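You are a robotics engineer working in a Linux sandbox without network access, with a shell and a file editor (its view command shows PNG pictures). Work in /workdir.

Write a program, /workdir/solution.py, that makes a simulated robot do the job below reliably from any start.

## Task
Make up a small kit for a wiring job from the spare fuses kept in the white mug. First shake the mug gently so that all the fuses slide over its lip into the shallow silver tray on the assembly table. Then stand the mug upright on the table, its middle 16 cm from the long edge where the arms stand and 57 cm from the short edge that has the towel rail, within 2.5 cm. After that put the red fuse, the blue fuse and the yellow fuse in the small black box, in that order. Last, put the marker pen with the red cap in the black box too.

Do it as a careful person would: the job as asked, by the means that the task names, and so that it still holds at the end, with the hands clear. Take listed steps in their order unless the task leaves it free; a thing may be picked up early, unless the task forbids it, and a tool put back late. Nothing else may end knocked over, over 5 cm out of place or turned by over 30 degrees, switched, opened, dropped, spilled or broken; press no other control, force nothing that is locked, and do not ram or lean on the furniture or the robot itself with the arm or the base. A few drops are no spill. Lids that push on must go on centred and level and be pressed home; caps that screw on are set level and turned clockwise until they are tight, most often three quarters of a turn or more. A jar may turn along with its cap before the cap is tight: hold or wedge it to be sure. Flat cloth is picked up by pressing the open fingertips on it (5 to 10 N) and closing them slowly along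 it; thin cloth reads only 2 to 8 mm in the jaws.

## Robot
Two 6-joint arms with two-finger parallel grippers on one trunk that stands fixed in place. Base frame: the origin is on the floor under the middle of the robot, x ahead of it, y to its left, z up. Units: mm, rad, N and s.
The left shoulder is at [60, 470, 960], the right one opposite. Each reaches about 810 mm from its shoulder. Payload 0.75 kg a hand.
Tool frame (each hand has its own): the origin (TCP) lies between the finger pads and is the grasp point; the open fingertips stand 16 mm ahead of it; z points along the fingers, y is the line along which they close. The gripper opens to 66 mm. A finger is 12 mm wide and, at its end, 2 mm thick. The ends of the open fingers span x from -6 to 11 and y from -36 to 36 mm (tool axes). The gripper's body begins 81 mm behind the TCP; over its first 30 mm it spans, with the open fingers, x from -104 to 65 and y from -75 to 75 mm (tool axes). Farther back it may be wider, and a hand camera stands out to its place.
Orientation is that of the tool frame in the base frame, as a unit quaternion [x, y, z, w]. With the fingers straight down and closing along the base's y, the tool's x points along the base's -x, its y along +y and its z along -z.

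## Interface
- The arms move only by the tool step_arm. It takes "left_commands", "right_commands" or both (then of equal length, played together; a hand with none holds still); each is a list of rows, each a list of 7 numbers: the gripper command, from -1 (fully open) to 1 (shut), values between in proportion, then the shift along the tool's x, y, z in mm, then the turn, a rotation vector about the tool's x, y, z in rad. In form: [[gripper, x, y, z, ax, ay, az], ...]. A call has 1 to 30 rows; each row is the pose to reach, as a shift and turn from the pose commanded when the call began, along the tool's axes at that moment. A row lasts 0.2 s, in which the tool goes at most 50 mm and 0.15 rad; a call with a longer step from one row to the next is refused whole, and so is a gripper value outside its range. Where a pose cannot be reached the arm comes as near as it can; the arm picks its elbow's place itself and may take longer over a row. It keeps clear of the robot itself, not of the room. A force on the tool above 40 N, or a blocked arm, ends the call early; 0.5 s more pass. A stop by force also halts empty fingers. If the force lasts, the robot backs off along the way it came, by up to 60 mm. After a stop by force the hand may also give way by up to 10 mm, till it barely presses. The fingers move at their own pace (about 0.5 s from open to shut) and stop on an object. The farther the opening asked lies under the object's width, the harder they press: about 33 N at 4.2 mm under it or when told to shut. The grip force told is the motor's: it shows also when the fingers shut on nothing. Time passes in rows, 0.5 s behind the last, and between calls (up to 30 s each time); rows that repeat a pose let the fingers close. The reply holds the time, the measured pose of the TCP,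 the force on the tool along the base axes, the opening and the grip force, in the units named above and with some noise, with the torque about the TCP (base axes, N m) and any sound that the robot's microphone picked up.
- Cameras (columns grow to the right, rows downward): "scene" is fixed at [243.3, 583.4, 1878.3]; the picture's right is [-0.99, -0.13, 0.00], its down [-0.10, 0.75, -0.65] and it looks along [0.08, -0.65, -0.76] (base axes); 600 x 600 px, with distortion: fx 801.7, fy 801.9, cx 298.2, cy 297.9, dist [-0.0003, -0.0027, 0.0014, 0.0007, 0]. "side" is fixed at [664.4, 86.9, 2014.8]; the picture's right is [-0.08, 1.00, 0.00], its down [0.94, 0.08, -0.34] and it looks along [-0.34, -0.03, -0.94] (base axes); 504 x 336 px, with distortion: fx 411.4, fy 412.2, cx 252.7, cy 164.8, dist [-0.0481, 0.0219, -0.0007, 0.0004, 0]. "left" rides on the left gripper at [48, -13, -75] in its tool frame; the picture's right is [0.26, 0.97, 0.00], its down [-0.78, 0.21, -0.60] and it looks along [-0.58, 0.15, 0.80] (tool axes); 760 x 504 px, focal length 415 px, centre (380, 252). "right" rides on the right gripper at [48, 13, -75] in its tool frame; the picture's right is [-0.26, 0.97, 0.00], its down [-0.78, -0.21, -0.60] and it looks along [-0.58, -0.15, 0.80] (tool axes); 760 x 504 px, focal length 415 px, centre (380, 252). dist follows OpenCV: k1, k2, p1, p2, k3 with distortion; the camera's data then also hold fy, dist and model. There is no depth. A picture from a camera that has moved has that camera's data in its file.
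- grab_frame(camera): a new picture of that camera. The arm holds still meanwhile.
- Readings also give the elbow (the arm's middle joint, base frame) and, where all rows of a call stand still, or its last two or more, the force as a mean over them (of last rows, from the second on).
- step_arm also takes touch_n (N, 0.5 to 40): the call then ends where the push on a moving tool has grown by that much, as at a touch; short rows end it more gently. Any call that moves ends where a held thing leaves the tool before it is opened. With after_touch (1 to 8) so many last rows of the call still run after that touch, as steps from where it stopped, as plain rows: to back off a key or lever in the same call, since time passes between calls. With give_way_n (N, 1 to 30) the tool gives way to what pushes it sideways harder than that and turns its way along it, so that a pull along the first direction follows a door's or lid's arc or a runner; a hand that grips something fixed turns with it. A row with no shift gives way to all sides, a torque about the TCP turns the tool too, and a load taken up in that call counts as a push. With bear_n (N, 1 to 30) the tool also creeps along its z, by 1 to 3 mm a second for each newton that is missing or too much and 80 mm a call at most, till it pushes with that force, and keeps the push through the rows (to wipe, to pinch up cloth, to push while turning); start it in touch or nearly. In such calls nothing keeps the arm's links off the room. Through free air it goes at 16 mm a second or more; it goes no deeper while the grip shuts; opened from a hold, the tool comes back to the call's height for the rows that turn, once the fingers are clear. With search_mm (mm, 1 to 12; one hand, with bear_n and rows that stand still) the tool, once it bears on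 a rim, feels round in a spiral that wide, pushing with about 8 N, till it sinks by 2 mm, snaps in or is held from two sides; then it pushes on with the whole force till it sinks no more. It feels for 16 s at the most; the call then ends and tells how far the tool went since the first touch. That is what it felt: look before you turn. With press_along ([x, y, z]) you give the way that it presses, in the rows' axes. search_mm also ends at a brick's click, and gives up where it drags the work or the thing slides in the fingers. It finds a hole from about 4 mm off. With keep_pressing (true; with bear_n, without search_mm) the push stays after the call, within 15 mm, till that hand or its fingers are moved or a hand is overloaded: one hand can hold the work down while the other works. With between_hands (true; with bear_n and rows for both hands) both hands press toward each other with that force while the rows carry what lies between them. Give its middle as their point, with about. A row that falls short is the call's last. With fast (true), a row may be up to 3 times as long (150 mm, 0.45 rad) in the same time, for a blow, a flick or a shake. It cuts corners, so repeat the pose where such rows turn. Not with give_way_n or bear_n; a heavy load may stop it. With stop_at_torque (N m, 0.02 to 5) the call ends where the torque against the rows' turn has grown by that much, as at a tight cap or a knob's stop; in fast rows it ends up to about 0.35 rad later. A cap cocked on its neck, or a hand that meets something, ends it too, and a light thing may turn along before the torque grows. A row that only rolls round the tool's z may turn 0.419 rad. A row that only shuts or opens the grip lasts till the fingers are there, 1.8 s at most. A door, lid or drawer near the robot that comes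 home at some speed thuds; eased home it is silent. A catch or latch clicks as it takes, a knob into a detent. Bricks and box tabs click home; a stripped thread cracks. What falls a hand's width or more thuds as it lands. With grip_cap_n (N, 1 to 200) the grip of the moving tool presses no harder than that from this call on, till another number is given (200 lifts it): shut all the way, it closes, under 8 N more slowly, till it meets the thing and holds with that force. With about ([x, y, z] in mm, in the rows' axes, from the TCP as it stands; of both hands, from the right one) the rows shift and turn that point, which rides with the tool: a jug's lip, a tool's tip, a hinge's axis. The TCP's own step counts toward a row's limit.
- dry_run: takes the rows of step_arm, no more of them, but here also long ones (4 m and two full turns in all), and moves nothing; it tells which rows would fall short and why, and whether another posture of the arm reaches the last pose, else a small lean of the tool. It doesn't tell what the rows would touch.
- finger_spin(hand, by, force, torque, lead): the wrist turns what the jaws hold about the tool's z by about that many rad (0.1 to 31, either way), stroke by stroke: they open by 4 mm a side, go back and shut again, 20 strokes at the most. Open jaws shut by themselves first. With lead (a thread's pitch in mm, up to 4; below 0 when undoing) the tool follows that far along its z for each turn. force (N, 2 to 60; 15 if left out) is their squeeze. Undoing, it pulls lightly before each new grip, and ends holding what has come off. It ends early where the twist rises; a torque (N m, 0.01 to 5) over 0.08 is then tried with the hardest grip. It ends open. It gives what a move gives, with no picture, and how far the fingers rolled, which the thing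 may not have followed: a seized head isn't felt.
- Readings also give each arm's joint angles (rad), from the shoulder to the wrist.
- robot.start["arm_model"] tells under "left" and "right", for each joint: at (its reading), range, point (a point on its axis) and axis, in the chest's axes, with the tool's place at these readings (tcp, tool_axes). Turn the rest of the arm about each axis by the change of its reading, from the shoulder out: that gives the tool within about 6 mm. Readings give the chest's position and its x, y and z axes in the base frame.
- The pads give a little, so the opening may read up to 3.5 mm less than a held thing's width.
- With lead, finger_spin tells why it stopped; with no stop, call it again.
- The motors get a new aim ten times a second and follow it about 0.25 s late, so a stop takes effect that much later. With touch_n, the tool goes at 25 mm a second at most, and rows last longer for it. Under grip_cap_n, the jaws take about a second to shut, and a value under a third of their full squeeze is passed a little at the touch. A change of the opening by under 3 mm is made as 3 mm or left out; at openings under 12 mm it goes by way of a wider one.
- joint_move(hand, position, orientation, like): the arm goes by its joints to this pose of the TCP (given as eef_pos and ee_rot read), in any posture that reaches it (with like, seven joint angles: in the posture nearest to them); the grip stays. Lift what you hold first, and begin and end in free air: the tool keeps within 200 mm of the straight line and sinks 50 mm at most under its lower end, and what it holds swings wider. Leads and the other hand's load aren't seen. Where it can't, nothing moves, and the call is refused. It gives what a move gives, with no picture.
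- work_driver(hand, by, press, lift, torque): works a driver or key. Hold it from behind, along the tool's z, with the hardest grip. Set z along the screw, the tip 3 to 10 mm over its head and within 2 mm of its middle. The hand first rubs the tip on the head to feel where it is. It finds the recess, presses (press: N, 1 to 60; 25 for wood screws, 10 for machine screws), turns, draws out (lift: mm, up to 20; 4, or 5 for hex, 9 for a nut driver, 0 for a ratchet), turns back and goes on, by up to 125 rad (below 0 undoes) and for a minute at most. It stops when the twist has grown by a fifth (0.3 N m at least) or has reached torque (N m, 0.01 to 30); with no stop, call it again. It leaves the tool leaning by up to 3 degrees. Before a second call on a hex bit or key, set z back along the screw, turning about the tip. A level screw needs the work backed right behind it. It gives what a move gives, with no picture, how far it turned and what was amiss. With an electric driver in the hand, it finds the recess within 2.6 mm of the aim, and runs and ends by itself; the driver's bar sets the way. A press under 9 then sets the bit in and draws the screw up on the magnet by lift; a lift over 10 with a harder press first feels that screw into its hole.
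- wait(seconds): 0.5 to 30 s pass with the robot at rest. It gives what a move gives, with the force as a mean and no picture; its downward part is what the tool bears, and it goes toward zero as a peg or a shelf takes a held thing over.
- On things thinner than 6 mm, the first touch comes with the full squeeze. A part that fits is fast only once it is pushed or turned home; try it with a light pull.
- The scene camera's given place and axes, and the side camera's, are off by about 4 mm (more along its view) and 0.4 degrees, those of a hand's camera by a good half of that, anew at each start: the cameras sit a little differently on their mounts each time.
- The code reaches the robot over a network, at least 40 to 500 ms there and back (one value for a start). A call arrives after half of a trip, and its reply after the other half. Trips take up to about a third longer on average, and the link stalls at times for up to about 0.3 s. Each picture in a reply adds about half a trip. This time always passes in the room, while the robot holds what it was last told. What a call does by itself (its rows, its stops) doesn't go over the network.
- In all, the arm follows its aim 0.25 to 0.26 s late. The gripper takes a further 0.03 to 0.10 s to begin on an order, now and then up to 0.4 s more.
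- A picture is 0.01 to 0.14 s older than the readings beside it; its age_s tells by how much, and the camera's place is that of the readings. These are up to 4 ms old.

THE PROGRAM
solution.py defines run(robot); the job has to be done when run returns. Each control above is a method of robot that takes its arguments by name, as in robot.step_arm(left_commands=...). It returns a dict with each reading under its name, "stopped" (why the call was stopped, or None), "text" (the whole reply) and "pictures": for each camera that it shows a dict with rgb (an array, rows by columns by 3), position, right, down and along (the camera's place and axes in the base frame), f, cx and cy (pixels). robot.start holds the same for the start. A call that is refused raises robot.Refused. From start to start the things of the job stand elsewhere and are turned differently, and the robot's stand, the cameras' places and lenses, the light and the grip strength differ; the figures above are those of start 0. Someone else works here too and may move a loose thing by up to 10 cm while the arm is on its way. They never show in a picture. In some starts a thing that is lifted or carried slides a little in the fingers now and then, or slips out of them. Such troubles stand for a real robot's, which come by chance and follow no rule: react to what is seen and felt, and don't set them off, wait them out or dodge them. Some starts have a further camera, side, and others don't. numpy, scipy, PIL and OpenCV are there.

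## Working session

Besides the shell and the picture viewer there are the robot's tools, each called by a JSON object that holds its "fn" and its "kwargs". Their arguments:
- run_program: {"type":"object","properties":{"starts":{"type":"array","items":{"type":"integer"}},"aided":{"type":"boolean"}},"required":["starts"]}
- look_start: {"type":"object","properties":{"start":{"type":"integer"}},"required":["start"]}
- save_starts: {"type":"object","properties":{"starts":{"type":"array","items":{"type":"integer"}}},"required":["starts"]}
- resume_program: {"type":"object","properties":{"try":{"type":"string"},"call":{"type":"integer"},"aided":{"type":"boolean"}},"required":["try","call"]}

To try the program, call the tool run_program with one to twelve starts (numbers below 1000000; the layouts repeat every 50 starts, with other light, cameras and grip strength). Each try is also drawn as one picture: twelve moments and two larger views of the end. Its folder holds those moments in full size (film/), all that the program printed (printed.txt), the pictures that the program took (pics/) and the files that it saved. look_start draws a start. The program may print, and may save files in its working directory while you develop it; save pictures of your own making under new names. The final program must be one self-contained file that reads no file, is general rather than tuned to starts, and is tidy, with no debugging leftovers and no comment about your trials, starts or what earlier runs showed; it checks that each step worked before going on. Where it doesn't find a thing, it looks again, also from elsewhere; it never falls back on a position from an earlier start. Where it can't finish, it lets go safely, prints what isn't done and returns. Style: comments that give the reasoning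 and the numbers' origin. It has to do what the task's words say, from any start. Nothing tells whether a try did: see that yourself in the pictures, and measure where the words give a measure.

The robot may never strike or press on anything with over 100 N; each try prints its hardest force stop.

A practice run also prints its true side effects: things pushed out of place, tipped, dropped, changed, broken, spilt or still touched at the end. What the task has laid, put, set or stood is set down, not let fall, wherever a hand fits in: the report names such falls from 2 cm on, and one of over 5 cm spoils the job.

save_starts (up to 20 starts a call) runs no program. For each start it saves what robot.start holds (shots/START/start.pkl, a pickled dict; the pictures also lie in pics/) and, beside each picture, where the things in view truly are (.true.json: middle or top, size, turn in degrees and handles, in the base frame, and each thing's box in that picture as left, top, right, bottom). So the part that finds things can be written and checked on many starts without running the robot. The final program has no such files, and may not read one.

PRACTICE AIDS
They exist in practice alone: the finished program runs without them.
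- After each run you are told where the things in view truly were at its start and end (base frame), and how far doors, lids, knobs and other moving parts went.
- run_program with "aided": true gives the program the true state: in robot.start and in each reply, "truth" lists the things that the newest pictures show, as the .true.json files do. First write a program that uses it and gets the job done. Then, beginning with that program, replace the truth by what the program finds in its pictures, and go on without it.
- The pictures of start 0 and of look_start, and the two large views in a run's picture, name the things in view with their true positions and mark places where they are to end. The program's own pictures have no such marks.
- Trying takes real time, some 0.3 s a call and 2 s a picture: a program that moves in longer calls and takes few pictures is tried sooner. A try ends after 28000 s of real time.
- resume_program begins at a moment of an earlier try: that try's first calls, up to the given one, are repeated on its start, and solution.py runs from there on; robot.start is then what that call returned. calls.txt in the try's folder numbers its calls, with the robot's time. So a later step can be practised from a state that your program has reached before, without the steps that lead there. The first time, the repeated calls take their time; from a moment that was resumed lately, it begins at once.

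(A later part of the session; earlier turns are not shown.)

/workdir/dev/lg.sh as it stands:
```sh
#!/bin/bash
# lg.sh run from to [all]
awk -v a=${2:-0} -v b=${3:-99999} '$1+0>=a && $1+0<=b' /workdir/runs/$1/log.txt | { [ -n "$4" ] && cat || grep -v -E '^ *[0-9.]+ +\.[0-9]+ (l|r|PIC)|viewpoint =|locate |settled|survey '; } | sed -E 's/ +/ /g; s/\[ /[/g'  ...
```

```bash
cd /workdir && cat src/60_job.py
```

```text
# ----------------------------------------------------------------------------------- the job

FROM_LONG_EDGE, FROM_SHORT_EDGE = 160.0, 570.0
# True fits have a quality of about 0.8 and chance ones of 0.5. Less will do where a thing is expected.
SURE, FOUND, FAINT = 0.76, 0.64, 0.57
RISKY = 15.0    # the cost of a plan that all but touches something
# How far a hand's camera stands from a thing to find it, and how slanted it looks. The mug shows its
# handle best from aside; into the tray and the box one looks as steeply as the arm can.
SIGHTS = {"mug": (260, 43 * DEGREE), "tray": (260, 10 * DEGREE), "box": (260, 0), "pen": (250, 20 * DEGREE)}


class Job:
    """The right hand fills the box; the mug goes to the hand that can pour it more easily.

    Each step is written as one go that starts from whatever state it finds and returns True once it
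    has seen its result; `persist` repeats it after a setback.
    """

    def __init__(self, robot):
        self.robot = robot
        self.left, self.right = self.arms = Arm(robot, "left"), Arm(robot, "right")
        self.things = {}           # the latest fit of everything that has been seen
        self.setbacks = 0          # within the present step
        self.tried = []            # what that step has tried so far
        self.mug_spot = None       # where the mug belongs, as the fixed camera sees it
        self.mug_goal = None       # the pose to set it down in, as the hand that holds it sees it
        self.drift = 0 * UP        # how far that hand's readings are off the fixed camera's
        self.stances = []          # those that the mug has gone through, to go back the same way
        self.slid = 0 * UP         # how far a hand has slid the tray from its place

    def persist(self, step, goes=30):
        self.setbacks, self.tried, troubled = 0, [], False
        for _ in range(goes):
            try:
                if troubled:
                    self.recover()
                troubled = False
                if step():
                    return True
            except (Setback, self.robot.Refused) as trouble:
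                print("Setback:", trouble)
                self.setbacks, troubled = self.setbacks + 1, True
        return False

    def recover(self):
        """Takes stock of what each hand still holds, and gets it out from among things."""
        for arm in self.arms:
            arm.set_opening(arm.opening, arm.force)
            if arm.held and arm.width < 3:
                place, axes = arm.load_pose()
                self.things[arm.held] = Fit(np.r_[place[:2], self.things[arm.held].place[2]], heading_of(axes[:, 0]))
                arm.held = None
            if not arm.held and arm.opening == 0 and arm.width > 2:
                arm.set_opening(arm.width + 10)
            stopped, arm.stopped = arm.stopped, False
            if stopped and arm.at[2] < 0.8:
                arm.fold()
            arm.withdraw()

    # Moving about

    def planner(self, arm, without=()):
        other = self.left if arm is self.right else self.right
        solids = hand_solids(other.place, other.axes)
        for name, fit in self.things.items():
            if name in PARTS and name not in (*without, arm.held, other.held):
                solids += solids_of(name, *pose_of(name, fit))
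        return Planner(arm, solids, min(self.setbacks, 4))

    def grasp(self, arm, name, without=()):
        return self.planner(arm, [name, *without]).grasp(name, self.things[name])

    def travel(self, arm, place, axes):
        if length(place - arm.place) > 15 or length(rotvec(arm.axes.T @ axes)) > 0.1:
            arm.follow(self.planner(arm).route(place, axes), 20 if arm.held else 35)

    def park(self, *arms):
        """In front of its shoulder and well over the table, a hand hides nothing from the fixed cameras."""
        for arm in arms:
            self.travel(arm, np.r_[300, arm.shoulder[1], TABLE + 240], tool_axes(0, np.pi / 2))

    def steer(self, arm, name, plan, stations):
        """Closes in on a planned pose at a thing, and returns that pose as corrected at each station."""
        place, axes = plan.place, rot(arm.tilt) @ plan.axes if name in LOOSE else plan.axes
        self.travel(arm, place + way_back(axes, plan.rise, stations[0] + 15), axes)
        if not arm.held:
            arm.set_opening(plan.opening)
        for station, doubt in zip(stations, (1, 0.4)):
            arm.way_out = place + way_back(axes, plan.rise, stations[0]), axes, plan.rise
            arm.line(place + way_back(axes, plan.rise, station), axes, 8)
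            view, last = arm.look(), self.things[name]
            if arm.held == "pen":
                load = place + axes @ arm.grip[0], axes @ arm.grip[1]
                self.check_grip(arm, view)
                place, axes = arm.holding_at(*load)
            fit = refine(self.masked(view, name, arm.tilt), name, last, 9 * doubt, 6 * DEGREE * doubt,
                         lift=1 + 4 * doubt, tilt=(5 if name in FUSES else 2.5) * DEGREE * doubt)
            if name in FUSES and doubt == 1 and fit.quality < 0.85:    # from so near, the true pose fits to 0.9
                fit = max(fit, find_fuse(view, name, self.room_at(last.place)) or fit, key=lambda fit: fit.score)
            moved = length((fit.place - last.place)[:2]) > 5 + 30 * doubt
            if fit.seen < 0.2 and doubt < 1 and not moved:    # the fingers hide it by now
                break
            if moved or fit.quality < FAINT:
                raise Setback(f"the {name} isn't where it was")
            self.things[name], turn = fit, rotvec(pose_of(name, fit)[1] @ pose_of(name, last)[1].T)
            if name in LOOSE and length(turn) > 18 * DEGREE:
                raise Surprise(f"the {name} lies otherwise than it seemed")
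            place, axes = fit.place + rot(turn * UP) @ (place - last.place), rot(turn * UP) @ axes
        return place, axes

    # Finding things

    def room_at(self, place):
        """The space that a fuse here lies in: the tray, the box or the table's near strip."""
        edge = self.things["edge"]
        rooms = [room_in(name, self.things[name]) for name in SIZES]
        strip = Solid(edge.place + 130 * flat(edge.heading) + 50 * UP, (130, 1000, 50), axes=edge.axes)
        return next((room for room in rooms if gap(room, place) < 3), strip)

    def masked(self, view, name, tilt):
        """The view with all that may hide this thing covered. What is loose doesn't show the camera's
        tilt error, so the known `tilt` is taken out for it."""
        for arm in self.arms:
            if arm.held:
                view.cover(arm.place + arm.load_points() @ arm.axes.T)
        if name in LOOSE:
            view.level(tilt)
            for container in SIZES:
                hide_walls(view, container, self.things[container])
        if name in FUSES:
            view.paint_over(FUSES[name], self.things[name].place)
        return view

    def view_from(self, arm, target, distance, slant):
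        plan = self.planner(arm).viewpoint(target, distance, slant)
        self.travel(arm, plan.place, plan.axes)
        if not arm.held and arm.opening < OPEN:
            arm.set_opening(OPEN)
        return arm.look()

    def fixed_view(self, camera):
        return View(self.robot.grab_frame(camera=camera)["pictures"][camera])

    def fixed_views(self):
        self.park(*self.arms)
        return (self.fixed_view(camera) for camera in ("scene", "side") if camera in self.robot.start["pictures"])

    def sweep(self):
        """Views of the table's near strip from the hands, one after the other."""
        for arm, y in ((self.right, -350), (self.right, -150), (self.right, 50), (self.left, 250)):
            self.park(*(other for other in self.arms if other is not arm))
            yield self.view_from(arm, np.array([self.things["edge"].place[0] + 130, y, TABLE]), 380, 25 * DEGREE)

    def pick_out(self, view, name, around, spans, tilt=0 * UP):
        """Notes where a thing is within these spans in x and y, and tells whether it was there at all."""
        headings = np.arange(0, 180 if name in SIZES else 360, 20 if name == "mug" else 10) * DEGREE
        tries = grid(*(np.arange(*span, 8) for span in spans), [TABLE + 9 * (name == "pen")], headings) + [*around[:2], 0, 0]
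        pixels = self.masked(view, name, tilt).pixels(tries[:, :3])
        tries = tries[((pixels > 0) & (pixels < view.open.shape[::-1])).all(axis=1)]
        if len(tries):
            fit = search(view, name, tries[:, :3], tries[:, 3])
            expected = name in self.things and length(fit.place - self.things[name].place) < 25
            if fit.quality > (FAINT if expected else FOUND) and fit.seen > 0.3:
                self.things[name] = fit
                return True
        return False

    def survey(self, *names):
        """Finds things anywhere on the near half of the table."""
        for view in chain(self.fixed_views(), self.sweep()):
            names = [name for name in names if not self.pick_out(view, name, self.things["edge"].place, ((0, 400), (-640, 500)))]
            if not names:
                return
        raise Setback(f"can't find the {names[0]}")

    def locate(self, arm, name):
        """Finds a thing with a hand's camera, and returns a view that has it in the middle. Someone may
        have moved it by 10 cm since it was last seen."""
        for _ in range(3):
            last = self.things[name]
            view = self.view_from(arm, last.place, *SIGHTS[name])
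            if not self.pick_out(view, name, last.place, [(-128, 129)] * 2, arm.tilt):
                self.survey(name)
            elif length(self.things[name].place - last.place) < 40:
                arm.tilt = arm.tilt if name in LOOSE else self.things[name].tilt
                return view
        raise Setback(f"can't get a good look at the {name}")

    def fuses_in(self, container):
        """The names of the fuses that show in the tray or the box; their fits are noted."""
        view, names = self.locate(self.right, container), []
        view.level(self.right.tilt)
        hide_walls(view, container, self.things[container])
        for name in FUSES:
            fuse = find_fuse(view, name, room_in(container, self.things[container]))
            if fuse and fuse.quality > FOUND:
                self.things[name] = fuse
                names.append(name)
        return names

    def check_grip(self, arm, view):
        """Measures how the mug or the pen sits in the fingers: it droops, and it may slide."""
        name, (place, axes) = arm.held, arm.load_pose()
        guess = fit_of(place, axes)
        if name == "mug":
            guess = guess._replace(place=arm.place + rot(-guess.tilt) @ (place - arm.place))
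        fit = refine(view, name, guess, 5, 4 * DEGREE, 4, 12 * DEGREE)
        if fit.quality > 0.5 and (name == "mug" or length(np.cross(fit.place - place, axes[:, 0])) < 10):
            arm.take_on(name, *(pose_of(name, fit) if name == "pen" else apparent_pose(arm.place, fit)))

    def get_bearings(self):
        """Finds the table's two edges and the things on it."""
        self.things["edge"] = edge = max(map(find_long_edge, self.fixed_views()), key=lambda fit: fit.quality)
        self.survey("mug", "tray", "box", "pen")
        # No fixed camera shows the corner with the towel rail well; it lies somewhat left of the left
        # shoulder. It is found from above, and measured from so near that the hand's errors hardly count.
        place = edge.place + self.left.shoulder[1] * flat(edge.heading + np.pi / 2)
        self.travel(self.left, place + (-25, (90, 190, 10)[self.setbacks % 3], 240), tool_axes(5 * DEGREE, np.pi / 2))
        tries = grid(range(-40, 41, 5), range(-20, 441, 5), [0], np.arange(-6, 7, 2) * DEGREE) + [*place, edge.heading]
        far = search(self.left.look(), "corner", tries[:, :3], tries[:, 3], tilt=1.5 * DEGREE)
        guess = Fit(np.r_[far.place[:2], TABLE], edge.heading)
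        if far.quality < FOUND or abs((far.place - edge.place) @ flat(edge.heading)) > 30:    # as the rail's corner is
            raise Setback("can't find the table's corner")
        self.travel(self.left, guess.place + (0, -30, 70), tool_axes(45 * DEGREE, np.pi / 2))
        corner, mug = refine(self.left.look(), "corner", guess, 15, 3 * DEGREE), self.things["mug"]
        if corner.quality < FOUND:
            raise Setback("the table's corner doesn't show from near")
        out, along = flat(edge.heading), flat(edge.heading + np.pi / 2)
        off = ((FROM_LONG_EDGE - (mug.place - edge.place) @ out) * out
               + ((corner.place - mug.place) @ along - FROM_SHORT_EDGE) * along)
        # The two cameras' errors alone come to as much as 24 mm, so less is no sign of the mug being off.
        self.mug_spot = mug.place + off * ramp(length(off), 24, 34)
        return True

    # The mug

    def mug_shift(self):
        """How far the mug has to move. Its handle doesn't show from afar when it is in front of the
        mug, so the heading that was last known stands."""
        heading = self.things["mug"].heading
        self.survey("mug", "tray")
        mug = self.things["mug"] = self.things["mug"]._replace(heading=heading)
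        # Part of the 25 mm allowed may be spent on keeping clear of the tray.
        offsets = grid(range(-12, 13, 3), range(-12, 13, 3), [0])
        tray = solids_of("tray", *pose_of("tray", self.things["tray"]))
        cost = crowding(tray, outline("mug"), self.mug_spot + offsets, np.eye(3), room=12) + (length(offsets) / 8) ** 2
        return self.mug_spot + offsets[cost.argmin()] - mug.place

    def mug_cost(self, arm, shift, to_pour):
        """How hard it would be for this arm to take the mug, to pour if asked, and to set it down."""
        mug, twin = self.things["mug"], copy(arm)
        planner = Planner(twin, self.planner(arm, ["mug"]).solids)
        plan = planner.handle(mug)
        twin.place, twin.axes, twin.width = plan.place, plan.axes, 10
        twin.take_on("mug", *pose_of("mug", mug))
        cost = plan.cost + planner.path_cost(twin.joints(plan.place + shift, plan.axes)[None, None], 0)[0] / 4
        return cost + (planner.pour(upright_stance(mug.place + shift, mug.heading), self.things["tray"])[1] if to_pour else 0)

    def take_mug(self, shift, to_pour=False):
        """Lifts the mug by its handle and holds it over its place, `shift` away. Returns the arm."""
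        arm, stood = min(self.arms, key=lambda arm: self.mug_cost(arm, shift, to_pour)), self.things["mug"].place
        self.locate(arm, "mug")
        if length((self.things["mug"].place - stood)[:2]) > 28:
            raise Setback("the mug has been moved")
        plan = self.planner(arm, ["mug"]).handle(self.things["mug"])
        place, axes = self.steer(arm, "mug", plan, (80, 40))
        mug = self.things["mug"]
        if arm.press(place, axes, -axes[:, 2]) > 10:
            raise Setback("a finger didn't get through the handle")
< truncated lines 272-285 >
...elf, arm, stance, pace, **options):
        places, axes = mug_poses(np.linspace(self.stances[-1], stance, 25)[1:])
        arm.follow(arm.joints(*arm.holding_at(places + self.drift, axes)), pace, **options)
        self.stances.append(stance)

    def set_mug_down(self, arm):
        """Swings the mug back by way of the stance that the shaking began from, and stands it up."""
        while len(self.stances) > 1:
            earlier = self.stances[:-1][:2]
            self.swing_mug(arm, earlier[-1], 12)
            self.stances = earlier
        self.check_grip(arm, arm.look())
        place, axes = arm.holding_at(*self.mug_goal)
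        arm.line(place + 30 * UP, axes, 8)
        arm.way_out = place + 50 * UP, axes, 0
        if arm.press(place - 8 * UP, axes) > 27:
            self.mug_goal = self.mug_goal[0] + 8 * flat(heading_of(place - self.things["tray"].place)), self.mug_goal[1]
            raise Setback("something is in the mug's way")
        arm.set_opening(0, force=4, rows=6)    # a slack grip lets it settle on its foot
        self.things["mug"] = Fit(np.r_[arm.load_pose()[0][:2], TABLE], heading_of(self.mug_goal[1][:, 0]))
        arm.held, arm.way_out = None, (arm.place - 80 * axes[:, 2], axes, 0)
        arm.set_opening(34)    # the inner finger is then halfway between the handle and the wall
        arm.withdraw()

    def tray_stays(self, arm, first):
        """Whether the tray's edges still show as in the first view, where the arm doesn't hide them."""
        view, first = self.fixed_view("scene"), copy(first)
        arm.hide_in(view)
        first.open = view.open
        (before, _), (now, _) = (one.quality(SHAPES["tray"], *pose_of("tray", self.things["tray"]), 1.5) for one in (first, view))
        return before - now < 0.22

    def pour(self):
        """Shakes the mug out over the tray, as long as that is seen to stay put, and sets it down."""
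        for arm in self.arms:
            if arm.held:
                self.set_mug_down(arm)
        if "shaken" in self.tried:
            self.park(self.left)
            # A fuse that still doesn't show after a second shaking isn't in the mug either.
            if len(self.fuses_in("tray")) == len(FUSES) or self.tried.count("shaken") > 1:
                return True
        shift, first = self.mug_shift(), self.fixed_view("scene")
        arm = self.take_mug(shift, to_pour=True)
        stances, _ = self.planner(arm).pour(self.stances[-1], self.things["tray"])
        self.swing_mug(arm, stances[0], 12)
        for stance in stances[1:]:
            if self.tried.count("alarm") < 3 and not self.tray_stays(arm, first):    # three in a row are false
                self.tried.append("alarm")
                raise Setback("the tray seems to have been moved")
            self.swing_mug(arm, stance, 4, wobble=6 * flat(stance[2]))
        self.tried.append("shaken")
        return False

    def stand_mug(self, within):
        """Checks that the mug stands within so many mm of its place, and stands it there if not.

        A miss under 25 mm comes from how the mug hangs in the fingers and tends to recur, so the next
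        go aims past by half of it. Each go is also a risk, and has to be worth more than the last.
        """
        for arm in self.arms:
            if arm.held:
                self.set_mug_down(arm)
        shift = self.mug_shift()
        if length(self.mug_spot - self.things["mug"].place) < min(within + 2 * len(self.tried), 21):
            return True
        self.tried.append(shift * (length(shift) < 25))
        self.take_mug(shift + np.sum(self.tried, axis=0) / 2)
        return False

    # The box

    def take(self, arm, name, plan):
        """Lifts a fuse or the pen."""
        place, axes = self.steer(arm, name, plan, (70, 30))
        if arm.press(place - 2 * UP, axes) > 9:
            raise Setback(f"a finger landed beside the {name} on something else")
        arm.set_opening(0, force=25 if name == "pen" else 15, rows=6)
        # The pads give by up to 3.5 mm. With a wall or a second fuse in them, the width is none of the thing's own.
        if not any(-3.6 < arm.width - width < 2 for width in WIDTHS[name]) or arm.width > plan.opening - 2:
            raise Setback(f"the fingers didn't close on the {name} alone")
        arm.take_on(name, *pose_of(name, self.things[name]))
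        arm.withdraw()
        if arm.width < 3:
            raise Setback(f"the {name} slipped out")

    def put(self, arm, container):
        """Lays what the hand holds on the floor of the tray or the box."""
        name = arm.held
        if self.setbacks and self.tried[-1:] == ["put"]:
            self.locate(arm, container)
        self.tried.append("put")
        fit = self.things[container]
        plan = self.planner(arm).drop(container, fit, self.right.shoulder if container == "tray" else fit.place)
        rim = SIZES[container][2] - FLOOR
        place, axes = self.steer(arm, container, plan, (rim + 40, rim + 14))
        # The pen may come to rest on a fuse that stands on edge, and a fuse on two flat ones.
        if arm.press(place - 4 * UP, axes) > (32 if name == "pen" else 22):
            raise Setback(f"the {name} didn't get down into the {container}")
        self.things[name], arm.held = fit_of(*arm.load_pose()), None
        self.tried.append("let go")
        arm.set_opening(plan.opening)
        if container == "box" and plan.opening < 20:    # a fuse left on edge would be in the pen's way: tip it over
            arm.line(arm.place + 10 * UP, axes, 5)
            arm.line(arm.place + np.copysign(16, (fit.place - place) @ axes[:, 1]) * axes[:, 1], axes, 5)
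        arm.withdraw()

    def draw_out(self, arm, name, plan, shift):
        """Draws a fuse away from the walls under the shut fingertips."""
        place, axes = self.steer(arm, name, plan._replace(opening=44), (70, 35))    # shut, they would hide it
        arm.set_opening(0)
        height = np.ptp(outline(name) @ self.things[name].axes[2])
        short, free = arm.press(place - FUSE_BODY[2] * UP, axes), arm.trail()
        if short > height + 9:
            raise Setback(f"the fingertips didn't get down to the {name}")
        if short > 3:    # on the tray's floor they would drag the tray along
            arm.line(arm.place - 7 * UP, axes, 4)    # that presses with some 7 N
        arm.line(arm.place + shift, axes, 4)
        arm.line(arm.place + 2 * UP, axes, 4, trail=free)
        arm.way_out = arm.place + way_back(axes, RISE, 70), axes, RISE
        arm.withdraw()

    def slide_tray(self, plan, shift):
        """Slides the tray by its wall with the right hand."""
        arm = self.right
        place, axes = self.steer(arm, "tray", plan, (70, 30))
        if arm.press(place, axes) > 8:
            raise Setback("a finger landed on the tray's rim")
        arm.set_opening(0, force=15, rows=6)
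        if not 2 < arm.width < 6:
            raise Setback("the fingers missed the tray's wall")
        tray, start = self.things["tray"], arm.place
        try:
            arm.line(start + shift, arm.axes, 5)
        finally:
            shift = (arm.place - start) * (1, 1, 0)
            self.things["tray"], self.slid = tray._replace(place=tray.place + shift), self.slid + shift
            arm.way_out = arm.place + way_back(axes, plan.rise, 70), axes, plan.rise
        arm.set_opening(plan.opening)
        arm.withdraw()

    def pull_tray(self, wanted):
        """Slides the tray as nearly by `wanted` as the things round it and the table's edge allow.
        Tells whether there was anything to gain."""
        arm, tray, edge = self.right, self.things["tray"], self.things["edge"]
        self.locate(arm, "pen")
        plan, staying = self.planner(arm).wall(tray, wanted), self.planner(arm, ["tray", *FUSES]).solids
        shifts = grid(range(-100, 101, 5), range(-100, 101, 5), [0])
        cost = length(shifts - wanted) / 10 + strain(arm.joints(plan.place + shifts, plan.axes))
        cost += 100 * ((tray.place + shifts - edge.place) @ flat(edge.heading) < 100)    # half its diagonal
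        for way in (shifts / 2, shifts):
            cost += crowding(staying, outline("tray"), tray.place + way, rot(tray.heading * UP), room=8)
            cost += crowding(staying, arm.points(plan.opening), plan.place + way, plan.axes, room=3)
        shift = shifts[cost.argmin()]
        worthwhile = length(wanted - shift) < length(wanted) - 15 and plan.cost < RISKY
        if worthwhile:
            self.slide_tray(plan, shift)
        return worthwhile

    def put_tray_back(self):
        """Slides the tray back the way it came, all but 12 mm, which keeps it off the mug."""
        if length(self.slid) < 25:
            return True
        self.locate(self.right, "tray")
        shift = -self.slid * (1 - 12 / length(self.slid))
        plan = self.planner(self.right).wall(self.things["tray"], shift)
        if plan.cost > 2 * RISKY:
            raise Setback("there is no safe hold on the tray")
        self.slide_tray(plan, shift)
        return False

    def fetch_fuse(self, name):
        """Looks for this fuse and goes at it, anew if a nearer look shows that it lies otherwise."""
        lying = self.fuses_in("tray")
        if name not in lying:
            top = max(lying, key=lambda other: self.things[other].place[2], default=None)
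            if top and self.things[top].place[2] > self.things["tray"].place[2] + FLOOR + FUSE_BODY[2]:
                name = top    # it may lie under that one
            else:
                self.find_lost(name)
        self.park(self.left)
        for _ in range(3):
            try:
                return self.get_at(name, lying)
            except Surprise:
                for arm in self.arms:
                    arm.withdraw()
        raise Setback(f"can't make out how the {name} lies")

    def get_at(self, name, lying):
        """Takes this fuse; or, if it lies badly, does what makes it easiest to take next time."""
        fit, ways = self.things[name], []
        covered = [other for other in lying if 3 < (self.things[other].place - fit.place)[2]
                   and length((self.things[other].place - fit.place)[:2]) < 25]
        nearer = (self.right.shoulder - fit.place) * (1, 1, 0)
        for arm, detour in ((self.right, 0), (self.left, 6)):
            plan = self.grasp(arm, name)
            ways.append((plan.cost + detour + 10 * len(covered), "take", arm, name, plan))
            if name not in lying or (ways[0][0] < 6 and not self.tried):
                continue
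            # Beyond 660 mm the hand has to lean so far that the walls are in its way.
            if arm is self.right and length(nearer) > 660 and self.pull_tray(100 * nearer / length(nearer)):
                return
            for other in set(lying) - {name}:
                if length(self.things[other].place - fit.place) < 60:
                    plan = self.grasp(arm, other)
                    ways.append((plan.cost + self.grasp(self.right, name, [other]).cost + detour + 4, "take", arm, other, plan))
            shift = 30 * flat(heading_of(self.things["tray"].place - fit.place))
            plan = self.planner(arm, [name]).fingertip(fit, shift)
            ways.append((plan.cost + detour + 9, "draw", arm, name, plan, shift))
        ways = [way for way in ways if way[4].cost < 2 * RISKY]
        if not ways:
            raise Setback(f"there is no safe way to get at the {name}")
        _, action, arm, *details = way = min(ways, key=lambda way: way[0] + 4 * self.tried.count(way[1:4]))
        self.tried.append(way[1:4])
        self.park(*(other for other in self.arms if other is not arm))
        (self.take if action == "take" else self.draw_out)(arm, *details)

    def find_lost(self, name):
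        """Looks for a fuse on the table: first where it was last known, then all along. Other things
        there have its colour too, so only a good fit counts."""
        last = self.things.get(name, self.things["tray"])
        for view in chain([self.view_from(self.right, last.place, 300, 20 * DEGREE)], self.sweep()):
            for other in ("pen", "box"):
                place, axes = pose_of(other, self.things[other])
                view.cover(place + outline(other) @ axes.T, 12)
            fit = find_fuse(view, name, self.room_at(self.things["edge"].place))
            if fit and fit.quality > SURE:
                self.things[name] = fit
                return
        raise Setback(f"can't find the {name}")

    def box_up(self, name):
        """Puts a fuse or the pen in the box, or checks that it is there."""
        for arm in self.arms:
            if arm.held:
                self.put(arm, "box" if arm is self.right and arm.held == name else "tray")
                return False
        self.park(self.left)
        boxed = self.fuses_in("box")
        if name in boxed:
            if self.tried:
                return True
            self.tried.append("again")    # it came along with an earlier one, so it goes in once more, in its turn
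        elif name in FUSES:
            self.fetch_fuse(name)
            return False
        else:
            self.locate(self.right, name)
            box, (place, axes) = self.things["box"], pose_of(name, self.things[name])
            ends = place + np.outer((-1, 1), axes[:, 0]) * PEN_SIZE[0] / 2
            # With an end on the rim, the pen would be 9 mm higher than that.
            if gap(room_in("box", box), ends).max() < 6 and ends[:, 2].max() < box.place[2] + BOX_SIZE[2] + 2:
                return True
        self.take(self.right, name, self.grasp(self.right, name))
        return False

    def clear_away(self):
        """Sets down whatever is still held, and takes both hands back."""
        self.recover()
        for arm in self.arms:
            if arm.held == "mug":
                self.set_mug_down(arm)
            elif arm.held:
                arm.press(np.r_[arm.place[:2], TABLE], arm.axes)
                arm.held, arm.way_out = None, (arm.place + 80 * UP, arm.axes, 0)
                arm.set_opening(arm.width + 10)
                arm.withdraw()
        self.park(*self.arms)
        return True


def run(robot):
    job = Job(robot)
    steps = [("find the table's edges and the things", job.get_bearings),
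             ("shake the fuses into the tray", job.pour),
             ("stand the mug at its place", partial(job.stand_mug, 14)),
             *[(f"put the {name} in the box", partial(job.box_up, name)) for name in FUSES],
             ("put the pen in the box", partial(job.box_up, "pen")),
             ("leave the tray at its place", job.put_tray_back),
             ("check that the mug still stands at its place", partial(job.stand_mug, 21))]
    while steps and job.persist(steps[0][1]):
        steps.pop(0)
    job.persist(job.clear_away, goes=3)
    print("Not done: " + "; ".join(what for what, _ in steps) if steps else "All done.")
```

```bash
cd /workdir && sed -n 262,292p src/60_job.py; cat src/40_arm.py
```

```text
        """Lifts the mug by its handle and holds it over its place, `shift` away. Returns the arm."""
        arm, stood = min(self.arms, key=lambda arm: self.mug_cost(arm, shift, to_pour)), self.things["mug"].place
        self.locate(arm, "mug")
        if length((self.things["mug"].place - stood)[:2]) > 28:
            raise Setback("the mug has been moved")
        plan = self.planner(arm, ["mug"]).handle(self.things["mug"])
        place, axes = self.steer(arm, "mug", plan, (80, 40))
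        mug = self.things["mug"]
        if arm.press(place, axes, -axes[:, 2]) > 10:
            raise Setback("a finger didn't get through the handle")
        arm.set_opening(0)
        if not 5 < arm.width < 18:    # the handle is 9 to 12 mm thick
            raise Setback("the fingers missed the handle")
        seen, leaning = apparent_pose(arm.place, mug)
        arm.take_on("mug", seen, leaning)
        self.mug_goal, self.drift = (seen + shift, leaning), np.clip(mug.place - stood, -20, 20)
        self.stances, arm.way_out = [upright_stance(mug.place - self.drift, mug.heading)], None
        arm.line(arm.place + 60 * UP, axes, 6)
        self.check_grip(arm, arm.look())
        self.swing_mug(arm, upright_stance(mug.place - self.drift + shift, mug.heading), 12)
        del self.stances[0]
        return arm

    def swing_mug(self, arm, stance, pace, **options):
        places, axes = mug_poses(np.linspace(self.stances[-1], stance, 25)[1:])
        arm.follow(arm.joints(*arm.holding_at(places + self.drift, axes)), pace, **options)
        self.stances.append(stance)

    def set_mug_down(self, arm):
        """Swings the mug back by way of the stance that the shaking began from, and stands it up."""
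        while len(self.stances) > 1:


# ---------------------------------------------------------------------------------- the arms

UPPER_ARM, FOREARM, HAND = 305.9, 300.0, 200.0    # shoulder to elbow to wrist to TCP, from arm_model
WRIST_RADIUS = 68.0                               # with the motors round it
OPEN = 66.0
FIRM = 19.0    # an upward force that is a touch for certain: in free air friction reads as 11 N at most


class Setback(Exception):
    """A step went wrong in a way that another go may mend."""


class Surprise(Setback):
    """From near, a thing turned out to lie otherwise than was planned for."""


def strain(joints):
    """Cost of postures. The hard limits lie a little inside the joints' ranges, clear of the straight
    wrist, and clear of the straight elbow, where friction reads as a large force."""
    _, shoulder, elbow, roll, wrist, spin = np.moveaxis(joints, -1, 0)
    cost = 0
    for angle, easy, hard in ((elbow, 0.9, 0.5), (elbow, 2.2, 2.6), (shoulder, -0.4, -0.8), (shoulder, 1.15, 1.3),
                              (abs(roll), 1.6, 2.7), (wrist, 0.6, 0.3), (wrist, 2.0, 2.16), (abs(spin), 2.2, 2.95)):
        share = np.maximum((angle - easy) / (hard - easy), 0)
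        cost = cost + 3 * np.minimum(share, 1) ** 2 + 100 * (share > 1) * share
    return cost


def lead(joints, sense):
    """How far each joint's aim has to be ahead of it to drive it in this sense, as measured by moving
    the joints to and fro. The shoulder's friction and its sag both grow with the wrist's reach."""
    reach = UPPER_ARM * np.sin(joints[1]) + FOREARM * np.sin(joints[1] + joints[2])
    return (sense * [2, 0.038 * reach, 7, 3, 3, 2] - [0, 0.08 * reach, 0, 0, 0, 0]) / 1000


class Arm:
    """One arm with its gripper and camera."""

    def __init__(self, robot, side):
        self.robot, self.side = robot, side
        self.shoulder = np.add(robot.start["chest position"], [60, 470 if side == "left" else -470, 0])
        self.read(robot.start)
        self.aim, self.opening, self.force = self.at, OPEN, 200
        self.way_out = None                  # what `withdraw` needs while the fingers are among things
        self.stopped = False                 # whether the last move ended early
        self.sense = np.zeros(6)             # in which each joint was last driven
        self.held, self.grip = None, None    # the name of what is held and its pose in the tool frame
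        picture = robot.start["pictures"][side]
        self.eye = self.axes.T @ (picture["position"] - self.place)
        self.eye_axes = np.array([picture["right"], picture["down"], picture["along"]]) @ self.axes
        self.housing = self.eye + grid((-8, 0, 8), (-8, 8), (-1, -9, -17)) @ self.eye_axes    # of the camera
        self.mount_errors = []
        self.tilt = 0 * UP                   # by which the hand's readings last made standing things lean

    def read(self, reply):
        self.place = np.array(reply[self.side + "_eef_pos"], float)
        self.axes = Rotation.from_quat(reply[self.side + "_ee_rot"]).as_matrix()
        self.width, self.elbow = reply[self.side + "_width"], np.array(reply[self.side + "_elbow"], float)
        self.at, self.upthrust = self.joints(self.place, self.axes), reply[self.side + "_contact_force"][2]

    def joints(self, places, axes):
        """Waist, shoulder, elbow, forearm roll, wrist pitch and tool roll for poses, elbow up."""
        wrist = places - HAND * axes[..., 2] - self.shoulder
        cosine = (length(wrist) ** 2 - UPPER_ARM ** 2 - FOREARM ** 2) / (2 * UPPER_ARM * FOREARM)
        waist, elbow = heading_of(wrist), np.arccos(np.clip(cosine, -1, 1))
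        shoulder = (np.arctan2(length(wrist[..., :2]), wrist[..., 2])
                    - np.arctan2(FOREARM * np.sin(elbow), UPPER_ARM + FOREARM * np.cos(elbow)))
        rest = np.swapaxes(tool_axes(waist, shoulder + elbow - np.pi / 2), -1, -2) @ axes
        return np.stack([waist, shoulder, elbow, heading_of(rest[..., 2]), np.arccos(np.clip(rest[..., 2, 2], -1, 1)),
                         np.arctan2(rest[..., 2, 1], -rest[..., 2, 0])], axis=-1)

    def poses(self, joints):
        waist, shoulder, elbow, roll, wrist, spin = np.moveaxis(joints, -1, 0)
        upper, fore = (tool_axes(waist, angle - np.pi / 2) for angle in (shoulder, shoulder + elbow))
        axes = fore @ tool_axes(roll, wrist - np.pi / 2) @ rot(np.multiply.outer(spin, UP))
        return self.shoulder + UPPER_ARM * upper[..., 2] + FOREARM * fore[..., 2] + HAND * axes[..., 2], axes

    def load_points(self):
        return self.grip[0] + outline(self.held) @ self.grip[1].T if self.held else np.zeros((0, 3))

    def points(self, opening, spare=0):
        """The hand with its camera and what it holds (tool frame)."""
        return np.vstack([hand_points(opening, spare), self.housing, self.load_points()])

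    def hide_in(self, view):
        """Covers the forearm, the hand and what it holds in another camera's view."""
        hand, link = self.points(self.width), 28 * grid((-1, 1), (-1, 1), (-1, 1))
        for part in (hand[hand[:, 2] > -60], hand[hand[:, 2] < -50]):
            view.cover(self.place + part @ self.axes.T, 8)
        view.cover(np.vstack([self.elbow + link, self.place - HAND * self.axes[:, 2] + link]), 8)

    def load_pose(self):
        return self.place + self.axes @ self.grip[0], self.axes @ self.grip[1]

    def take_on(self, name, place, axes):
        """Notes that the thing at this pose now moves with the hand."""
        self.held, self.grip = name, ((place - self.place) @ self.axes, self.axes.T @ axes)

    def holding_at(self, places, axes):
        """Tool poses that bring the held thing to these poses."""
        axes = axes @ self.grip[1].T
        return places - turned(axes, self.grip[0]), axes

    def send(self, aims, wobble=0 * UP, **options):
        """Plays these joint aims as rows, every other one shifted by `wobble` either way."""
        for first in range(0, len(aims), 30):
            part = aims[first:first + 30]
            (origin, frame), (places, axes) = self.poses(self.aim), self.poses(part)
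            places[:-1] += np.outer((-1) ** np.arange(len(part) - 1), wobble)
            rows = np.c_[np.full(len(part), 1 - 2 * self.opening / OPEN), (places - origin) @ frame, rotvec(frame.T @ axes)]
            reply = self.robot.step_arm(**{self.side + "_commands": rows.tolist()}, **options)
            self.read(reply)
            self.aim = part[-1]
            # A stop leaves the aim where the arm is; so does a row that falls short, without a word.
            sagged, _ = self.poses(self.aim - lead(self.at, np.zeros(6)))
            if reply["stopped"] or length(self.place - sagged) > 60:
                self.aim, self.sense, self.stopped = self.at, np.zeros(6), True
                raise Setback(f"the {self.side} arm was stopped: {reply['stopped'] or 'out of reach'}")

    def trail(self):
        """The soft joints trail their aims; this is the part of it that `lead` doesn't explain."""
        return self.aim - self.at - lead(self.at, self.sense)

    def follow(self, path, pace, trail=None, **options):
        """Runs through joint angles at `pace` mm a row; slower where the elbow is nearly straight.
        The aims allow for the present trail, unless another is given."""
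        aims, wanted, trail = [self.aim], self.at, self.trail() if trail is None else trail
        for joints in path:
            moves = abs(joints - wanted) > 0.002    # about 1 mm at the tool
            wanted, self.sense = np.where(moves, joints, wanted), np.where(moves, np.sign(joints - wanted), self.sense)
            aims.append(wanted + lead(wanted, self.sense) + trail)
        places, axes = self.poses(np.array(aims))
        shifts, turns = length(np.diff(places, axis=0)), length(rotvec(np.swapaxes(axes[:-1], 1, 2) @ axes[1:]))
        stretches = abs(np.diff(1 / np.maximum(np.array(aims)[:, 2], 0.2)))
        rows = np.r_[0, np.cumsum(np.max([shifts / pace, turns / min(pace / 120, 0.13), stretches / 0.09], axis=0) + 1e-6)]
        steps = np.linspace(0, rows[-1], int(rows[-1]) + 2)[1:]
        self.send(np.array([[np.interp(step, rows, column) for column in np.transpose(aims)]
                            for step in [*steps, steps[-1]]]), **options)

    def line(self, place, axes, pace=12.0, **options):
        """Goes straight to a pose, as far as that can be reached."""
        turn = rotvec(self.axes.T @ axes)
        shares = np.linspace(0, 1, int(max(length(place - self.place) / 3, length(turn) / 0.03)) + 2)[1:, None]
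        path = self.joints(self.place + shares * (place - self.place), self.axes @ rot(shares * turn))
        if path[:, 2].min() < min(0.3, self.at[2] - 0.05):
            raise Setback(f"the {self.side} arm can't reach that far")
        self.follow(path, pace, **options)

    def press(self, place, axes, back=UP):
        """Advances to a pose from the direction `back` until something is in the way, eases off
        there, and returns how far short it stayed.

        The force reading is mostly friction, so a touch is told by the tool staying behind. The arm
        gives by 1 to 2 N a mm, and stages of 7 mm keep a touch light.
        """
        distance, free = (self.place - place) @ back, self.trail()
        for left in np.linspace(distance, 0, int(abs(distance) / 7) + 2)[1:]:
            self.line(place + left * back, axes, 4)
            behind = (self.place - place) @ back - left
            easy = behind < 1.5 and self.upthrust < FIRM
            if self.upthrust > FIRM or (behind > 3.5 and not self.nudge(-back)):
                break
            if easy:
                free = self.trail()
        short, sense, clear = (self.place - place) @ back, self.sense, self.joints(self.place + 1.5 * back, self.axes)
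        if not easy:    # Backing off may overshoot by 5 mm, so the spot is then aimed at from above again.
            self.follow([clear], 4, trail=free)
            self.sense = sense
            self.send(np.tile(clear + lead(clear, sense) + free, (3, 1)))
        return short

    def nudge(self, way):
        """Moves the aim on twice by 2.5 mm, and tells whether the tool followed."""
        start = self.place
        for _ in range(2):
            self.line(self.place + 2.5 * way, self.axes, 4)
            if self.upthrust > FIRM or (self.place - start) @ way > 1.2:
                return self.upthrust <= FIRM
        return False

    def withdraw(self):
        """Goes back out the way it came in, the first part of it straight up."""
        if self.way_out:
            (place, axes, rise), self.way_out = self.way_out, None
            if min(rise, place[2] - self.place[2]) > 10:
                self.line(self.place + min(rise, place[2] - self.place[2]) * UP, self.axes, 6)
            self.line(place, axes, 8)

    def fold(self):
        """Bends a nearly straight arm. Friction reads as the largest force where shoulder and elbow
        turn against each other, so they take turns: up by the one, then in by the other."""
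        self.way_out, upright = None, self.axes
        for turns in ((-0.2, -0.005), (0.005, 0.25)):
            place, axes = self.poses(self.at + [0, *turns, 0, 0, 0])
            self.follow([self.joints(place + HAND * (upright - axes)[:, 2], upright)], 8)

    def set_opening(self, opening, force=200, rows=4):
        self.opening, self.force = min(opening, OPEN), force
        self.send(np.tile(self.aim, (rows, 1)), grip_cap_n=force)

    def look(self):
        """A new view from the hand's camera. The open fingers in it show how the camera is mounted."""
        picture = self.robot.grab_frame(camera=self.side)["pictures"][self.side]
        if self.width > 40 and not self.held and len(self.mount_errors) < 4:
            self.mount_errors.append(mount_error(picture, self.place, self.axes, self.width))
        error = max(self.mount_errors, key=lambda found: found[1], default=[0 * UP])[0]
        return View({**picture, "position": picture["position"] - self.axes @ error}, (self.place, self.axes, self.width))
```

```bash
cd /workdir && cat src/30_model.py; W=190 dev/lg.sh 033_start143 20 75 all | head -70; ls runs/033_start143 runs/033_start143/film
```

```text
# ------------------------------------------------------------- what the hand must keep clear of


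def walls(size):
    """The four walls of a tray, thickened outward so that no finger slips through unnoticed."""
    outs = [flat(quarter * np.pi / 2) for quarter in range(4)]
    return [Solid(out * (size / 2 - WALL + 4) + size / 2 * UP, np.where(abs(out) > 0.5, 4, size / 2), 5, 10)
            for out in outs]


SIZES = {"tray": TRAY_SIZE, "box": BOX_SIZE}
PARTS = {
    **{name: [Solid(0 * UP, FUSE_BODY / 2 - 0.5, 3, 5), Solid((0, 16, 0), (11.5, BLADE / 2, 3.5), 3, 5)]
       for name in FUSES},
    "tray": walls(TRAY_SIZE),
    "box": walls(BOX_SIZE),
    "mug": [Solid(UP * MUG_HEIGHT / 2, UP * MUG_HEIGHT / 2, 18, 30, MUG_RADIUS), Solid((58, 0, 48), (19, 7, 37), 18, 30)],
    "pen": [Solid(0 * UP, PEN_SIZE / 2, 16, 20)],    # a knock may roll it off the table
    # The table, a little sunk since fingertips may touch it, and the other tools and parts, which
    # stand from 290 mm behind its edge on and are up to 150 mm tall.
    "edge": [Solid((0, 0, -110), (2000, 2000, 100), 5, 20), Solid((590, 0, 50), (300, 2000, 100), 10, 4)],
}


def pose_of(name, fit):
    """The pose that a fit stands for. The round pen's roll about its own axis means nothing."""
    if name == "pen":
        along = fit.axes[:, 0]
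        return fit.place, rot(heading_of(along) * UP) @ rot([0, -np.arcsin(along[2]), 0])
    return fit.place, fit.axes if name in FUSES else rot(fit.heading * UP)


def apparent_pose(tcp, fit):
    """A standing thing's pose with the lean that the hand's tilt error lends it."""
    return tcp + rot(fit.tilt) @ (fit.place - tcp), fit.axes


def fit_of(place, axes):
    tilt = np.cross(UP, axes[:, 2])
    tilt *= np.arctan2(length(tilt), axes[2, 2]) / (length(tilt) + 1e-9)
    return Fit(place, heading_of(rot(-tilt) @ axes[:, 0]), tilt)


def room_in(name, fit):
    """The space over the floor of the tray or the box, 100 mm high."""
    return Solid(fit.place + (FLOOR + 50) * UP, np.r_[SIZES[name][:2] / 2 - WALL, 50], axes=rot(fit.heading * UP))


def hide_walls(view, name, fit):
    """Covers those walls of the tray or the box that stand between the camera and its floor."""
    size = SIZES[name]
    for quarter in range(4):
        out, along = flat(quarter * np.pi / 2), flat((quarter + 1) * np.pi / 2)
        corners = grid(abs(out) @ size / 2 - [0, WALL], np.array([-1, 1]) * (abs(along) @ size / 2), (0, size[2]))
        frame = rot(fit.heading * UP) @ np.c_[out, along, UP]
        if (view.eye - fit.place) @ frame[:, 0] > corners[:, 0].min():
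            view.cover(fit.place + corners @ frame.T, 3)


def hand_points(opening, spare):
    """Points on the fingers, their rail, the wrist, and the housing on the hand's back, which is
    made larger by `spare` (tool frame)."""
    return np.vstack([finger_corners(opening, (0, 5, 10, 16, 23, 31, 42, 50, 58, 72)).reshape(-1, 3),
                      grid((-30, 33), range(-75, 76, 25), (-72, -105)), grid((-35, 35), (-35, 35), (-150, -200)),
                      grid(np.linspace(-104 - spare, -46, 4), (-25, 0, 25), (-88 + spare / 2, -130))])


def hand_solids(place, axes):
    """A hand as something for the other one to keep well away from."""
    return [Solid(place + axes @ middle, half, 45, 30, 0, axes)
            for middle, half in (((0, 0, -28), (25, 50, 44)), ((-20, 0, -140), (85, 75, 68)))]


def solids_of(name, place, axes):
    return [part._replace(middle=place + axes @ part.middle, axes=axes) for part in PARTS[name]]


def crowding(solids, points, places, axes, room=0.0, radius=0.0):
    """Cost of having balls of this radius at these points, for each pose; `room` widens all margins."""
    points = np.float32(places[:, None] + points @ np.swapaxes(axes, -1, -2))
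    cost = np.zeros(len(places))
    for solid in solids:
        cost += solid.weight * np.maximum(1 - (gap(solid, points).min(axis=1) - radius) / (solid.margin + room), 0) ** 2
    return cost
 23.9 .12 l 11 [383.6 184.1 1062.6] F [-9. 10. -6.] w 66.0 0.0 J [3 157 122] 
 23.9 .13 PIC left
 23.9 #9 search mug [479.2 131.4 921. ] h 181 tilt [-1.1 0.7] q 0.76 seen 0.90 ERR [-1.8 1.4 1.5] yaw 1.2 ttilt 0 1.0s
 23.9 handle = Plan(0.0 at [407.1 131.6 977. ] h -89 p 30 open 30) 
 23.9 steer left mug Plan(0.0 at [407.1 131.6 977. ] h -89 p 30 open 30) 80 40
 28.6 .14 l 12 [404.9 215.9 1023.3] F [2. -1. 5.] w 66.0 0.0 J [7 196 114] 
 30.3 .15 l 4 [404.9 215.9 1022.2] F [3. -1. 5.] w 29.9 0.0 J [7 196 114] 
 31.7 .16 l 4 [405.1 199.8 1016.3] F [-13. 6. -1.] w 29.9 0.1 J [10 195 110] 
 31.7 .17 PIC left
 31.7 #10 refine mug [487.4 137.5 927.5] h 182 tilt [-2.7 0.7] q 0.85 seen 0.42 ERR [6.4 7.5 8. ] yaw 1.6 ttilt 0 0.6s
 34.6 .18 l 6 [414.5 171.1 1004.8] F [-13. 6. -1.] w 29.9 0.1 J [16 190 103] 
 34.6 .19 PIC left
 34.6 #11 refine mug [486.4 137.7 928.1] h 182 tilt [-2.8 0.8] q 0.77 seen 0.37 ERR [5.4 7.7 8.6] yaw 2.2 ttilt 0 0.6s
 34.6 steer = [414.4 136.7 984.1] [] 
 37.1 .20 l 4 [413.4 166.2 1001. ] F [5. 1. 7.] w 29.9 0.1 J [16 191 100] 
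 38.5 .21 l 4 [412.8 160.4 997.7] F [-13. 8. 0.] w 29.9 0.1 J [18 191 99] 
 39.8 .22 l 3 [413.8 153.8 994.5] F [-12. 6. 0.] w 29.9 0.1 J [19 190 97] 
 41.0 .23 l 3 [413.6 148.5 990.9] F [-12. 6. -1.] w 29.9 0.0 J [20 190 96] 
 42.2 .24 l 3 [413.2 142.9 986.3] F [-12. 7. 0.] w 29.9 0.0 J [22 189 95] 
 43.5 .25 l 3 [414.5 136.2 984.8] F [-13. 8. 1.] w 29.9 0.0 J [23 188 93] 
 43.5 press = -0.1 | off [0.1 -0.5 0.7]
 45.1 .26 l 4 [415.6 134.6 987.3] F [-12. 6. 1.] w 11.4 27.4 J [23 187 93] 
 48.5 .27 l 14 [415.3 136.1 1037.2] F [-1. 0. -14.] w 10.3 26.7 J [16 177 100] 
 48.5 .28 PIC left
 48.5 check_grip left _
 48.5 #12 refine mug [484. 142.5 979.5] h -175 tilt [-3.9 7.2] q 0.78 seen 0.22 ERR [4. 10.8 16. ] yaw -0.5 ttilt 9 0.7s
 48.5 LOAD mug [463.3 140.1 1020.6] tilt 8.1 true(last pic) {'centre': [461.0, 130.0, 1011.0], 'tilt': 9, 'yaw': -175.0}
 48.5 swing_mug left [521.3 137.2 0. 0. 0. ] 12
 50.9 .29 l 3 [418.1 134. 1043.8] F [0. 1. -12.] w 10.3 27.0 J [14 174 96] 
 50.9 LOAD mug [468. 136.9 1033.4] tilt 0.3 true(last pic) {'centre': [461.0, 130.0, 1011.0], 'tilt': 9, 'yaw': -175.0}
 50.9 take_mug = left 
 50.9 LOAD mug [468. 136.9 1033.4] tilt 0.3 true(last pic) {'centre': [461.0, 130.0, 1011.0], 'tilt': 9, 'yaw': -175.0}
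 50.9 pour = [] 8.6 
 50.9 swing_mug left [487.4 -64.5 0.7 0. 1.5] 12
 55.7 .30 l 23 [427. -47.5 1118.8] F [-1. 0. -0.] w 0.0 21.3 J [47 117 84] stopped in row 18 (left hand): the held thing left the tool; ['heard: thud, thud, thud, thud']
 55.7 PRINT Setback: the left arm was stopped: stopped in row 18 (left hand): the held thing left the tool; the commanded pose is now the measured one
 55.7 recover 
 57.1 .31 l 4 [427. -47.4 1118.8] F [-1. 1. -1.] w 0.0 21.3 J [47 117 84] ['heard: thud']
 58.6 .32 r 4 [300. -470.5 1158.3] F [0. 1. 0.] w 66.0 0.1 J [-34 158 190] 
 58.6 pour 
 58.6 mug_shift 
 58.6 survey mug tray
 62.6 .33 l 17 [301.4 471.4 1153.2] F [13. -0. 10.] w 0.0 21.6 J [-33 160 189] 
 62.6 MOVED tray [512.0, -64.0, 935.0] 90.0 -> [516.0, -64.0, 935.0] 90.0 0
 62.6 MOVED pen [362.0, -55.0, 929.0] -75.0 -> [265.0, -96.0, 8.0] -12.0 54
 62.6 .34 PIC scene
 62.6 #13 search mug [711.1 -272.8 920. ] h 257 tilt [0. 0.] q 0.52 seen 0.91 ERR [365.4 -45.6 936.5] yaw 56.2 ttilt 89 1.2s
 62.6 #14 search tray [517.3 -54.3 920. ] h 91 tilt [0. 0.] q 0.85 seen 0.73 ERR [1.3 9.7 0. ] yaw 0.6 ttilt 0 0.5s
 62.6 .35 PIC side
 62.6 #15 search mug [716.5 -301.5 920. ] h 118 tilt [0. 0.] q 0.47 seen 0.88 ERR [370.7 -74.3 936.5] yaw -82.8 ttilt 89 1.3s
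 62.6 viewpoint = Plan(0.2 at [342.3 -354.6 1188.8] h 17 p 90 open 66) 
 68.2 .36 r 5 [343.7 -354. 1189.8] F [-11. -6. -13.] w 66.0 0.1 J [-8 122 200] 
 68.2 .37 PIC right
 68.2 #16 search mug [680.9 -91.9 925.7] h 317 tilt [0. -1.3] q 0.54 seen 0.70 ERR [335.2 135.3 942.2] yaw 116.2 ttilt 89 1.6s
 68.2 viewpoint = Plan(0.5 at [379.3 -266.7 1176. ] h 69 p 84 open 66) 
 73.0 .38 r 9 [377.3 -268.8 1176.2] F [-13. -8. -12.] w 66.0 0.1 J [9 107 190] 
 73.0 .39 PIC right
 73.0 #17 search mug [720.8 -59.2 923.1] h 73 tilt [-0.6 1. ] q 0.56 seen 0.67 ERR [375.1 167.9 939.6] yaw -127.5 ttilt 89 1.6s
 73.0 viewpoint = Plan(2.1 at [321.4 -67.5 1151. ] h 39 p 72 open 66) 
runs/033_start143:
calls.txt
f001.jpg
f002.jpg
f003.jpg
f004.jpg
f005.jpg
f006.jpg
f007.jpg
f008.jpg
f009.jpg
f010.jpg
f011.jpg
f012.jpg
f013.jpg
f014.jpg
f015.jpg
f016.jpg
f017.jpg
f018.jpg
f019.jpg
f020.jpg
f021.jpg
f022.jpg
f023.jpg
f024.jpg
f025.jpg
f026.jpg
f027.jpg
f028.jpg
f029.jpg
f030.jpg
f031.jpg
f032.jpg
f033.jpg
f034.jpg
f035.jpg
f036.jpg
f037.jpg
f038.jpg
f039.jpg
f040.jpg
f041.jpg
f042.jpg
f043.jpg
f044.jpg
f045.jpg
f046.jpg
f047.jpg
f048.jpg
f049.jpg
f050.jpg
f051.jpg
f052.jpg
f053.jpg
f054.jpg
f055.jpg
f056.jpg
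f057.jpg
f058.jpg
f059.jpg
f060.jpg
f061.jpg
f062.jpg
f063.jpg
f064.jpg
f065.jpg
f066.jpg
f067.jpg
f068.jpg
f069.jpg
f070.jpg
f071.jpg
f072.jpg
f073.jpg
f074.jpg
f075.jpg
f076.jpg
f077.jpg
f078.jpg
f079.jpg
f080.jpg
f081.jpg
f082.jpg
f083.jpg
f084.jpg
f085.jpg
f086.jpg
f087.jpg
f088.jpg
f089.jpg
f090.jpg
f091.jpg
f092.jpg
f093.jpg
f094.jpg
f095.jpg
f096.jpg
f097.jpg
f098.jpg
f099.jpg
f100.jpg
f101.jpg
f102.jpg
f103.jpg
f104.jpg
f105.jpg
f106.jpg
f107.jpg
f108.jpg
f109.jpg
f110.jpg
f111.jpg
f112.jpg
f113.jpg
f114.jpg
f115.jpg
f116.jpg
f117.jpg
f118.jpg
f119.jpg
f120.jpg
f121.jpg
f122.jpg
f123.jpg
f124.jpg
f125.jpg
f126.jpg
f127.jpg
f128.jpg
f129.jpg
f130.jpg
f131.jpg
f132.jpg
f133.jpg
f134.jpg
f135.jpg
f136.jpg
f137.jpg
f138.jpg
f139.jpg
f140.jpg
f141.jpg
f142.jpg
f143.jpg
f144.jpg
f145.jpg
f146.jpg
f147.jpg
f148.jpg
f149.jpg
f150.jpg
f151.jpg
f152.jpg
f153.jpg
f154.jpg
f155.jpg
f156.jpg
f157.jpg
f158.jpg
f159.jpg
f160.jpg
f161.jpg
f162.jpg
f163.jpg
f164.jpg
f165.jpg
f166.jpg
f167.jpg
f168.jpg
f169.jpg
f170.jpg
f171.jpg
f172.jpg
f173.jpg
f174.jpg
f175.jpg
f176.jpg
f177.jpg
f178.jpg
f179.jpg
f180.jpg
f181.jpg
f182.jpg
f183.jpg
f184.jpg
f185.jpg
f186.jpg
f187.jpg
f188.jpg
f189.jpg
f190.jpg
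f191.jpg
f192.jpg
f193.jpg
f194.jpg
f195.jpg
f196.jpg
f197.jpg
f198.jpg
f199.jpg
f200.jpg
f201.jpg
f202.jpg
f203.jpg
f204.jpg
f205.jpg
f206.jpg
f207.jpg
f208.jpg
f209.jpg
f210.jpg
f211.jpg
f212.jpg
f213.jpg
f214.jpg
f215.jpg
film
film.png
fits.pkl
log.txt
pics
printed.txt
solution.py

runs/033_start143/film:
00_0s.png
01_35s.png
02_97s.png
03_153s.png
04_218s.png
05_301s.png
06_413s.png
07_479s.png
08_539s.png
09_626s.png
10_808s.png
11_893s.png
```

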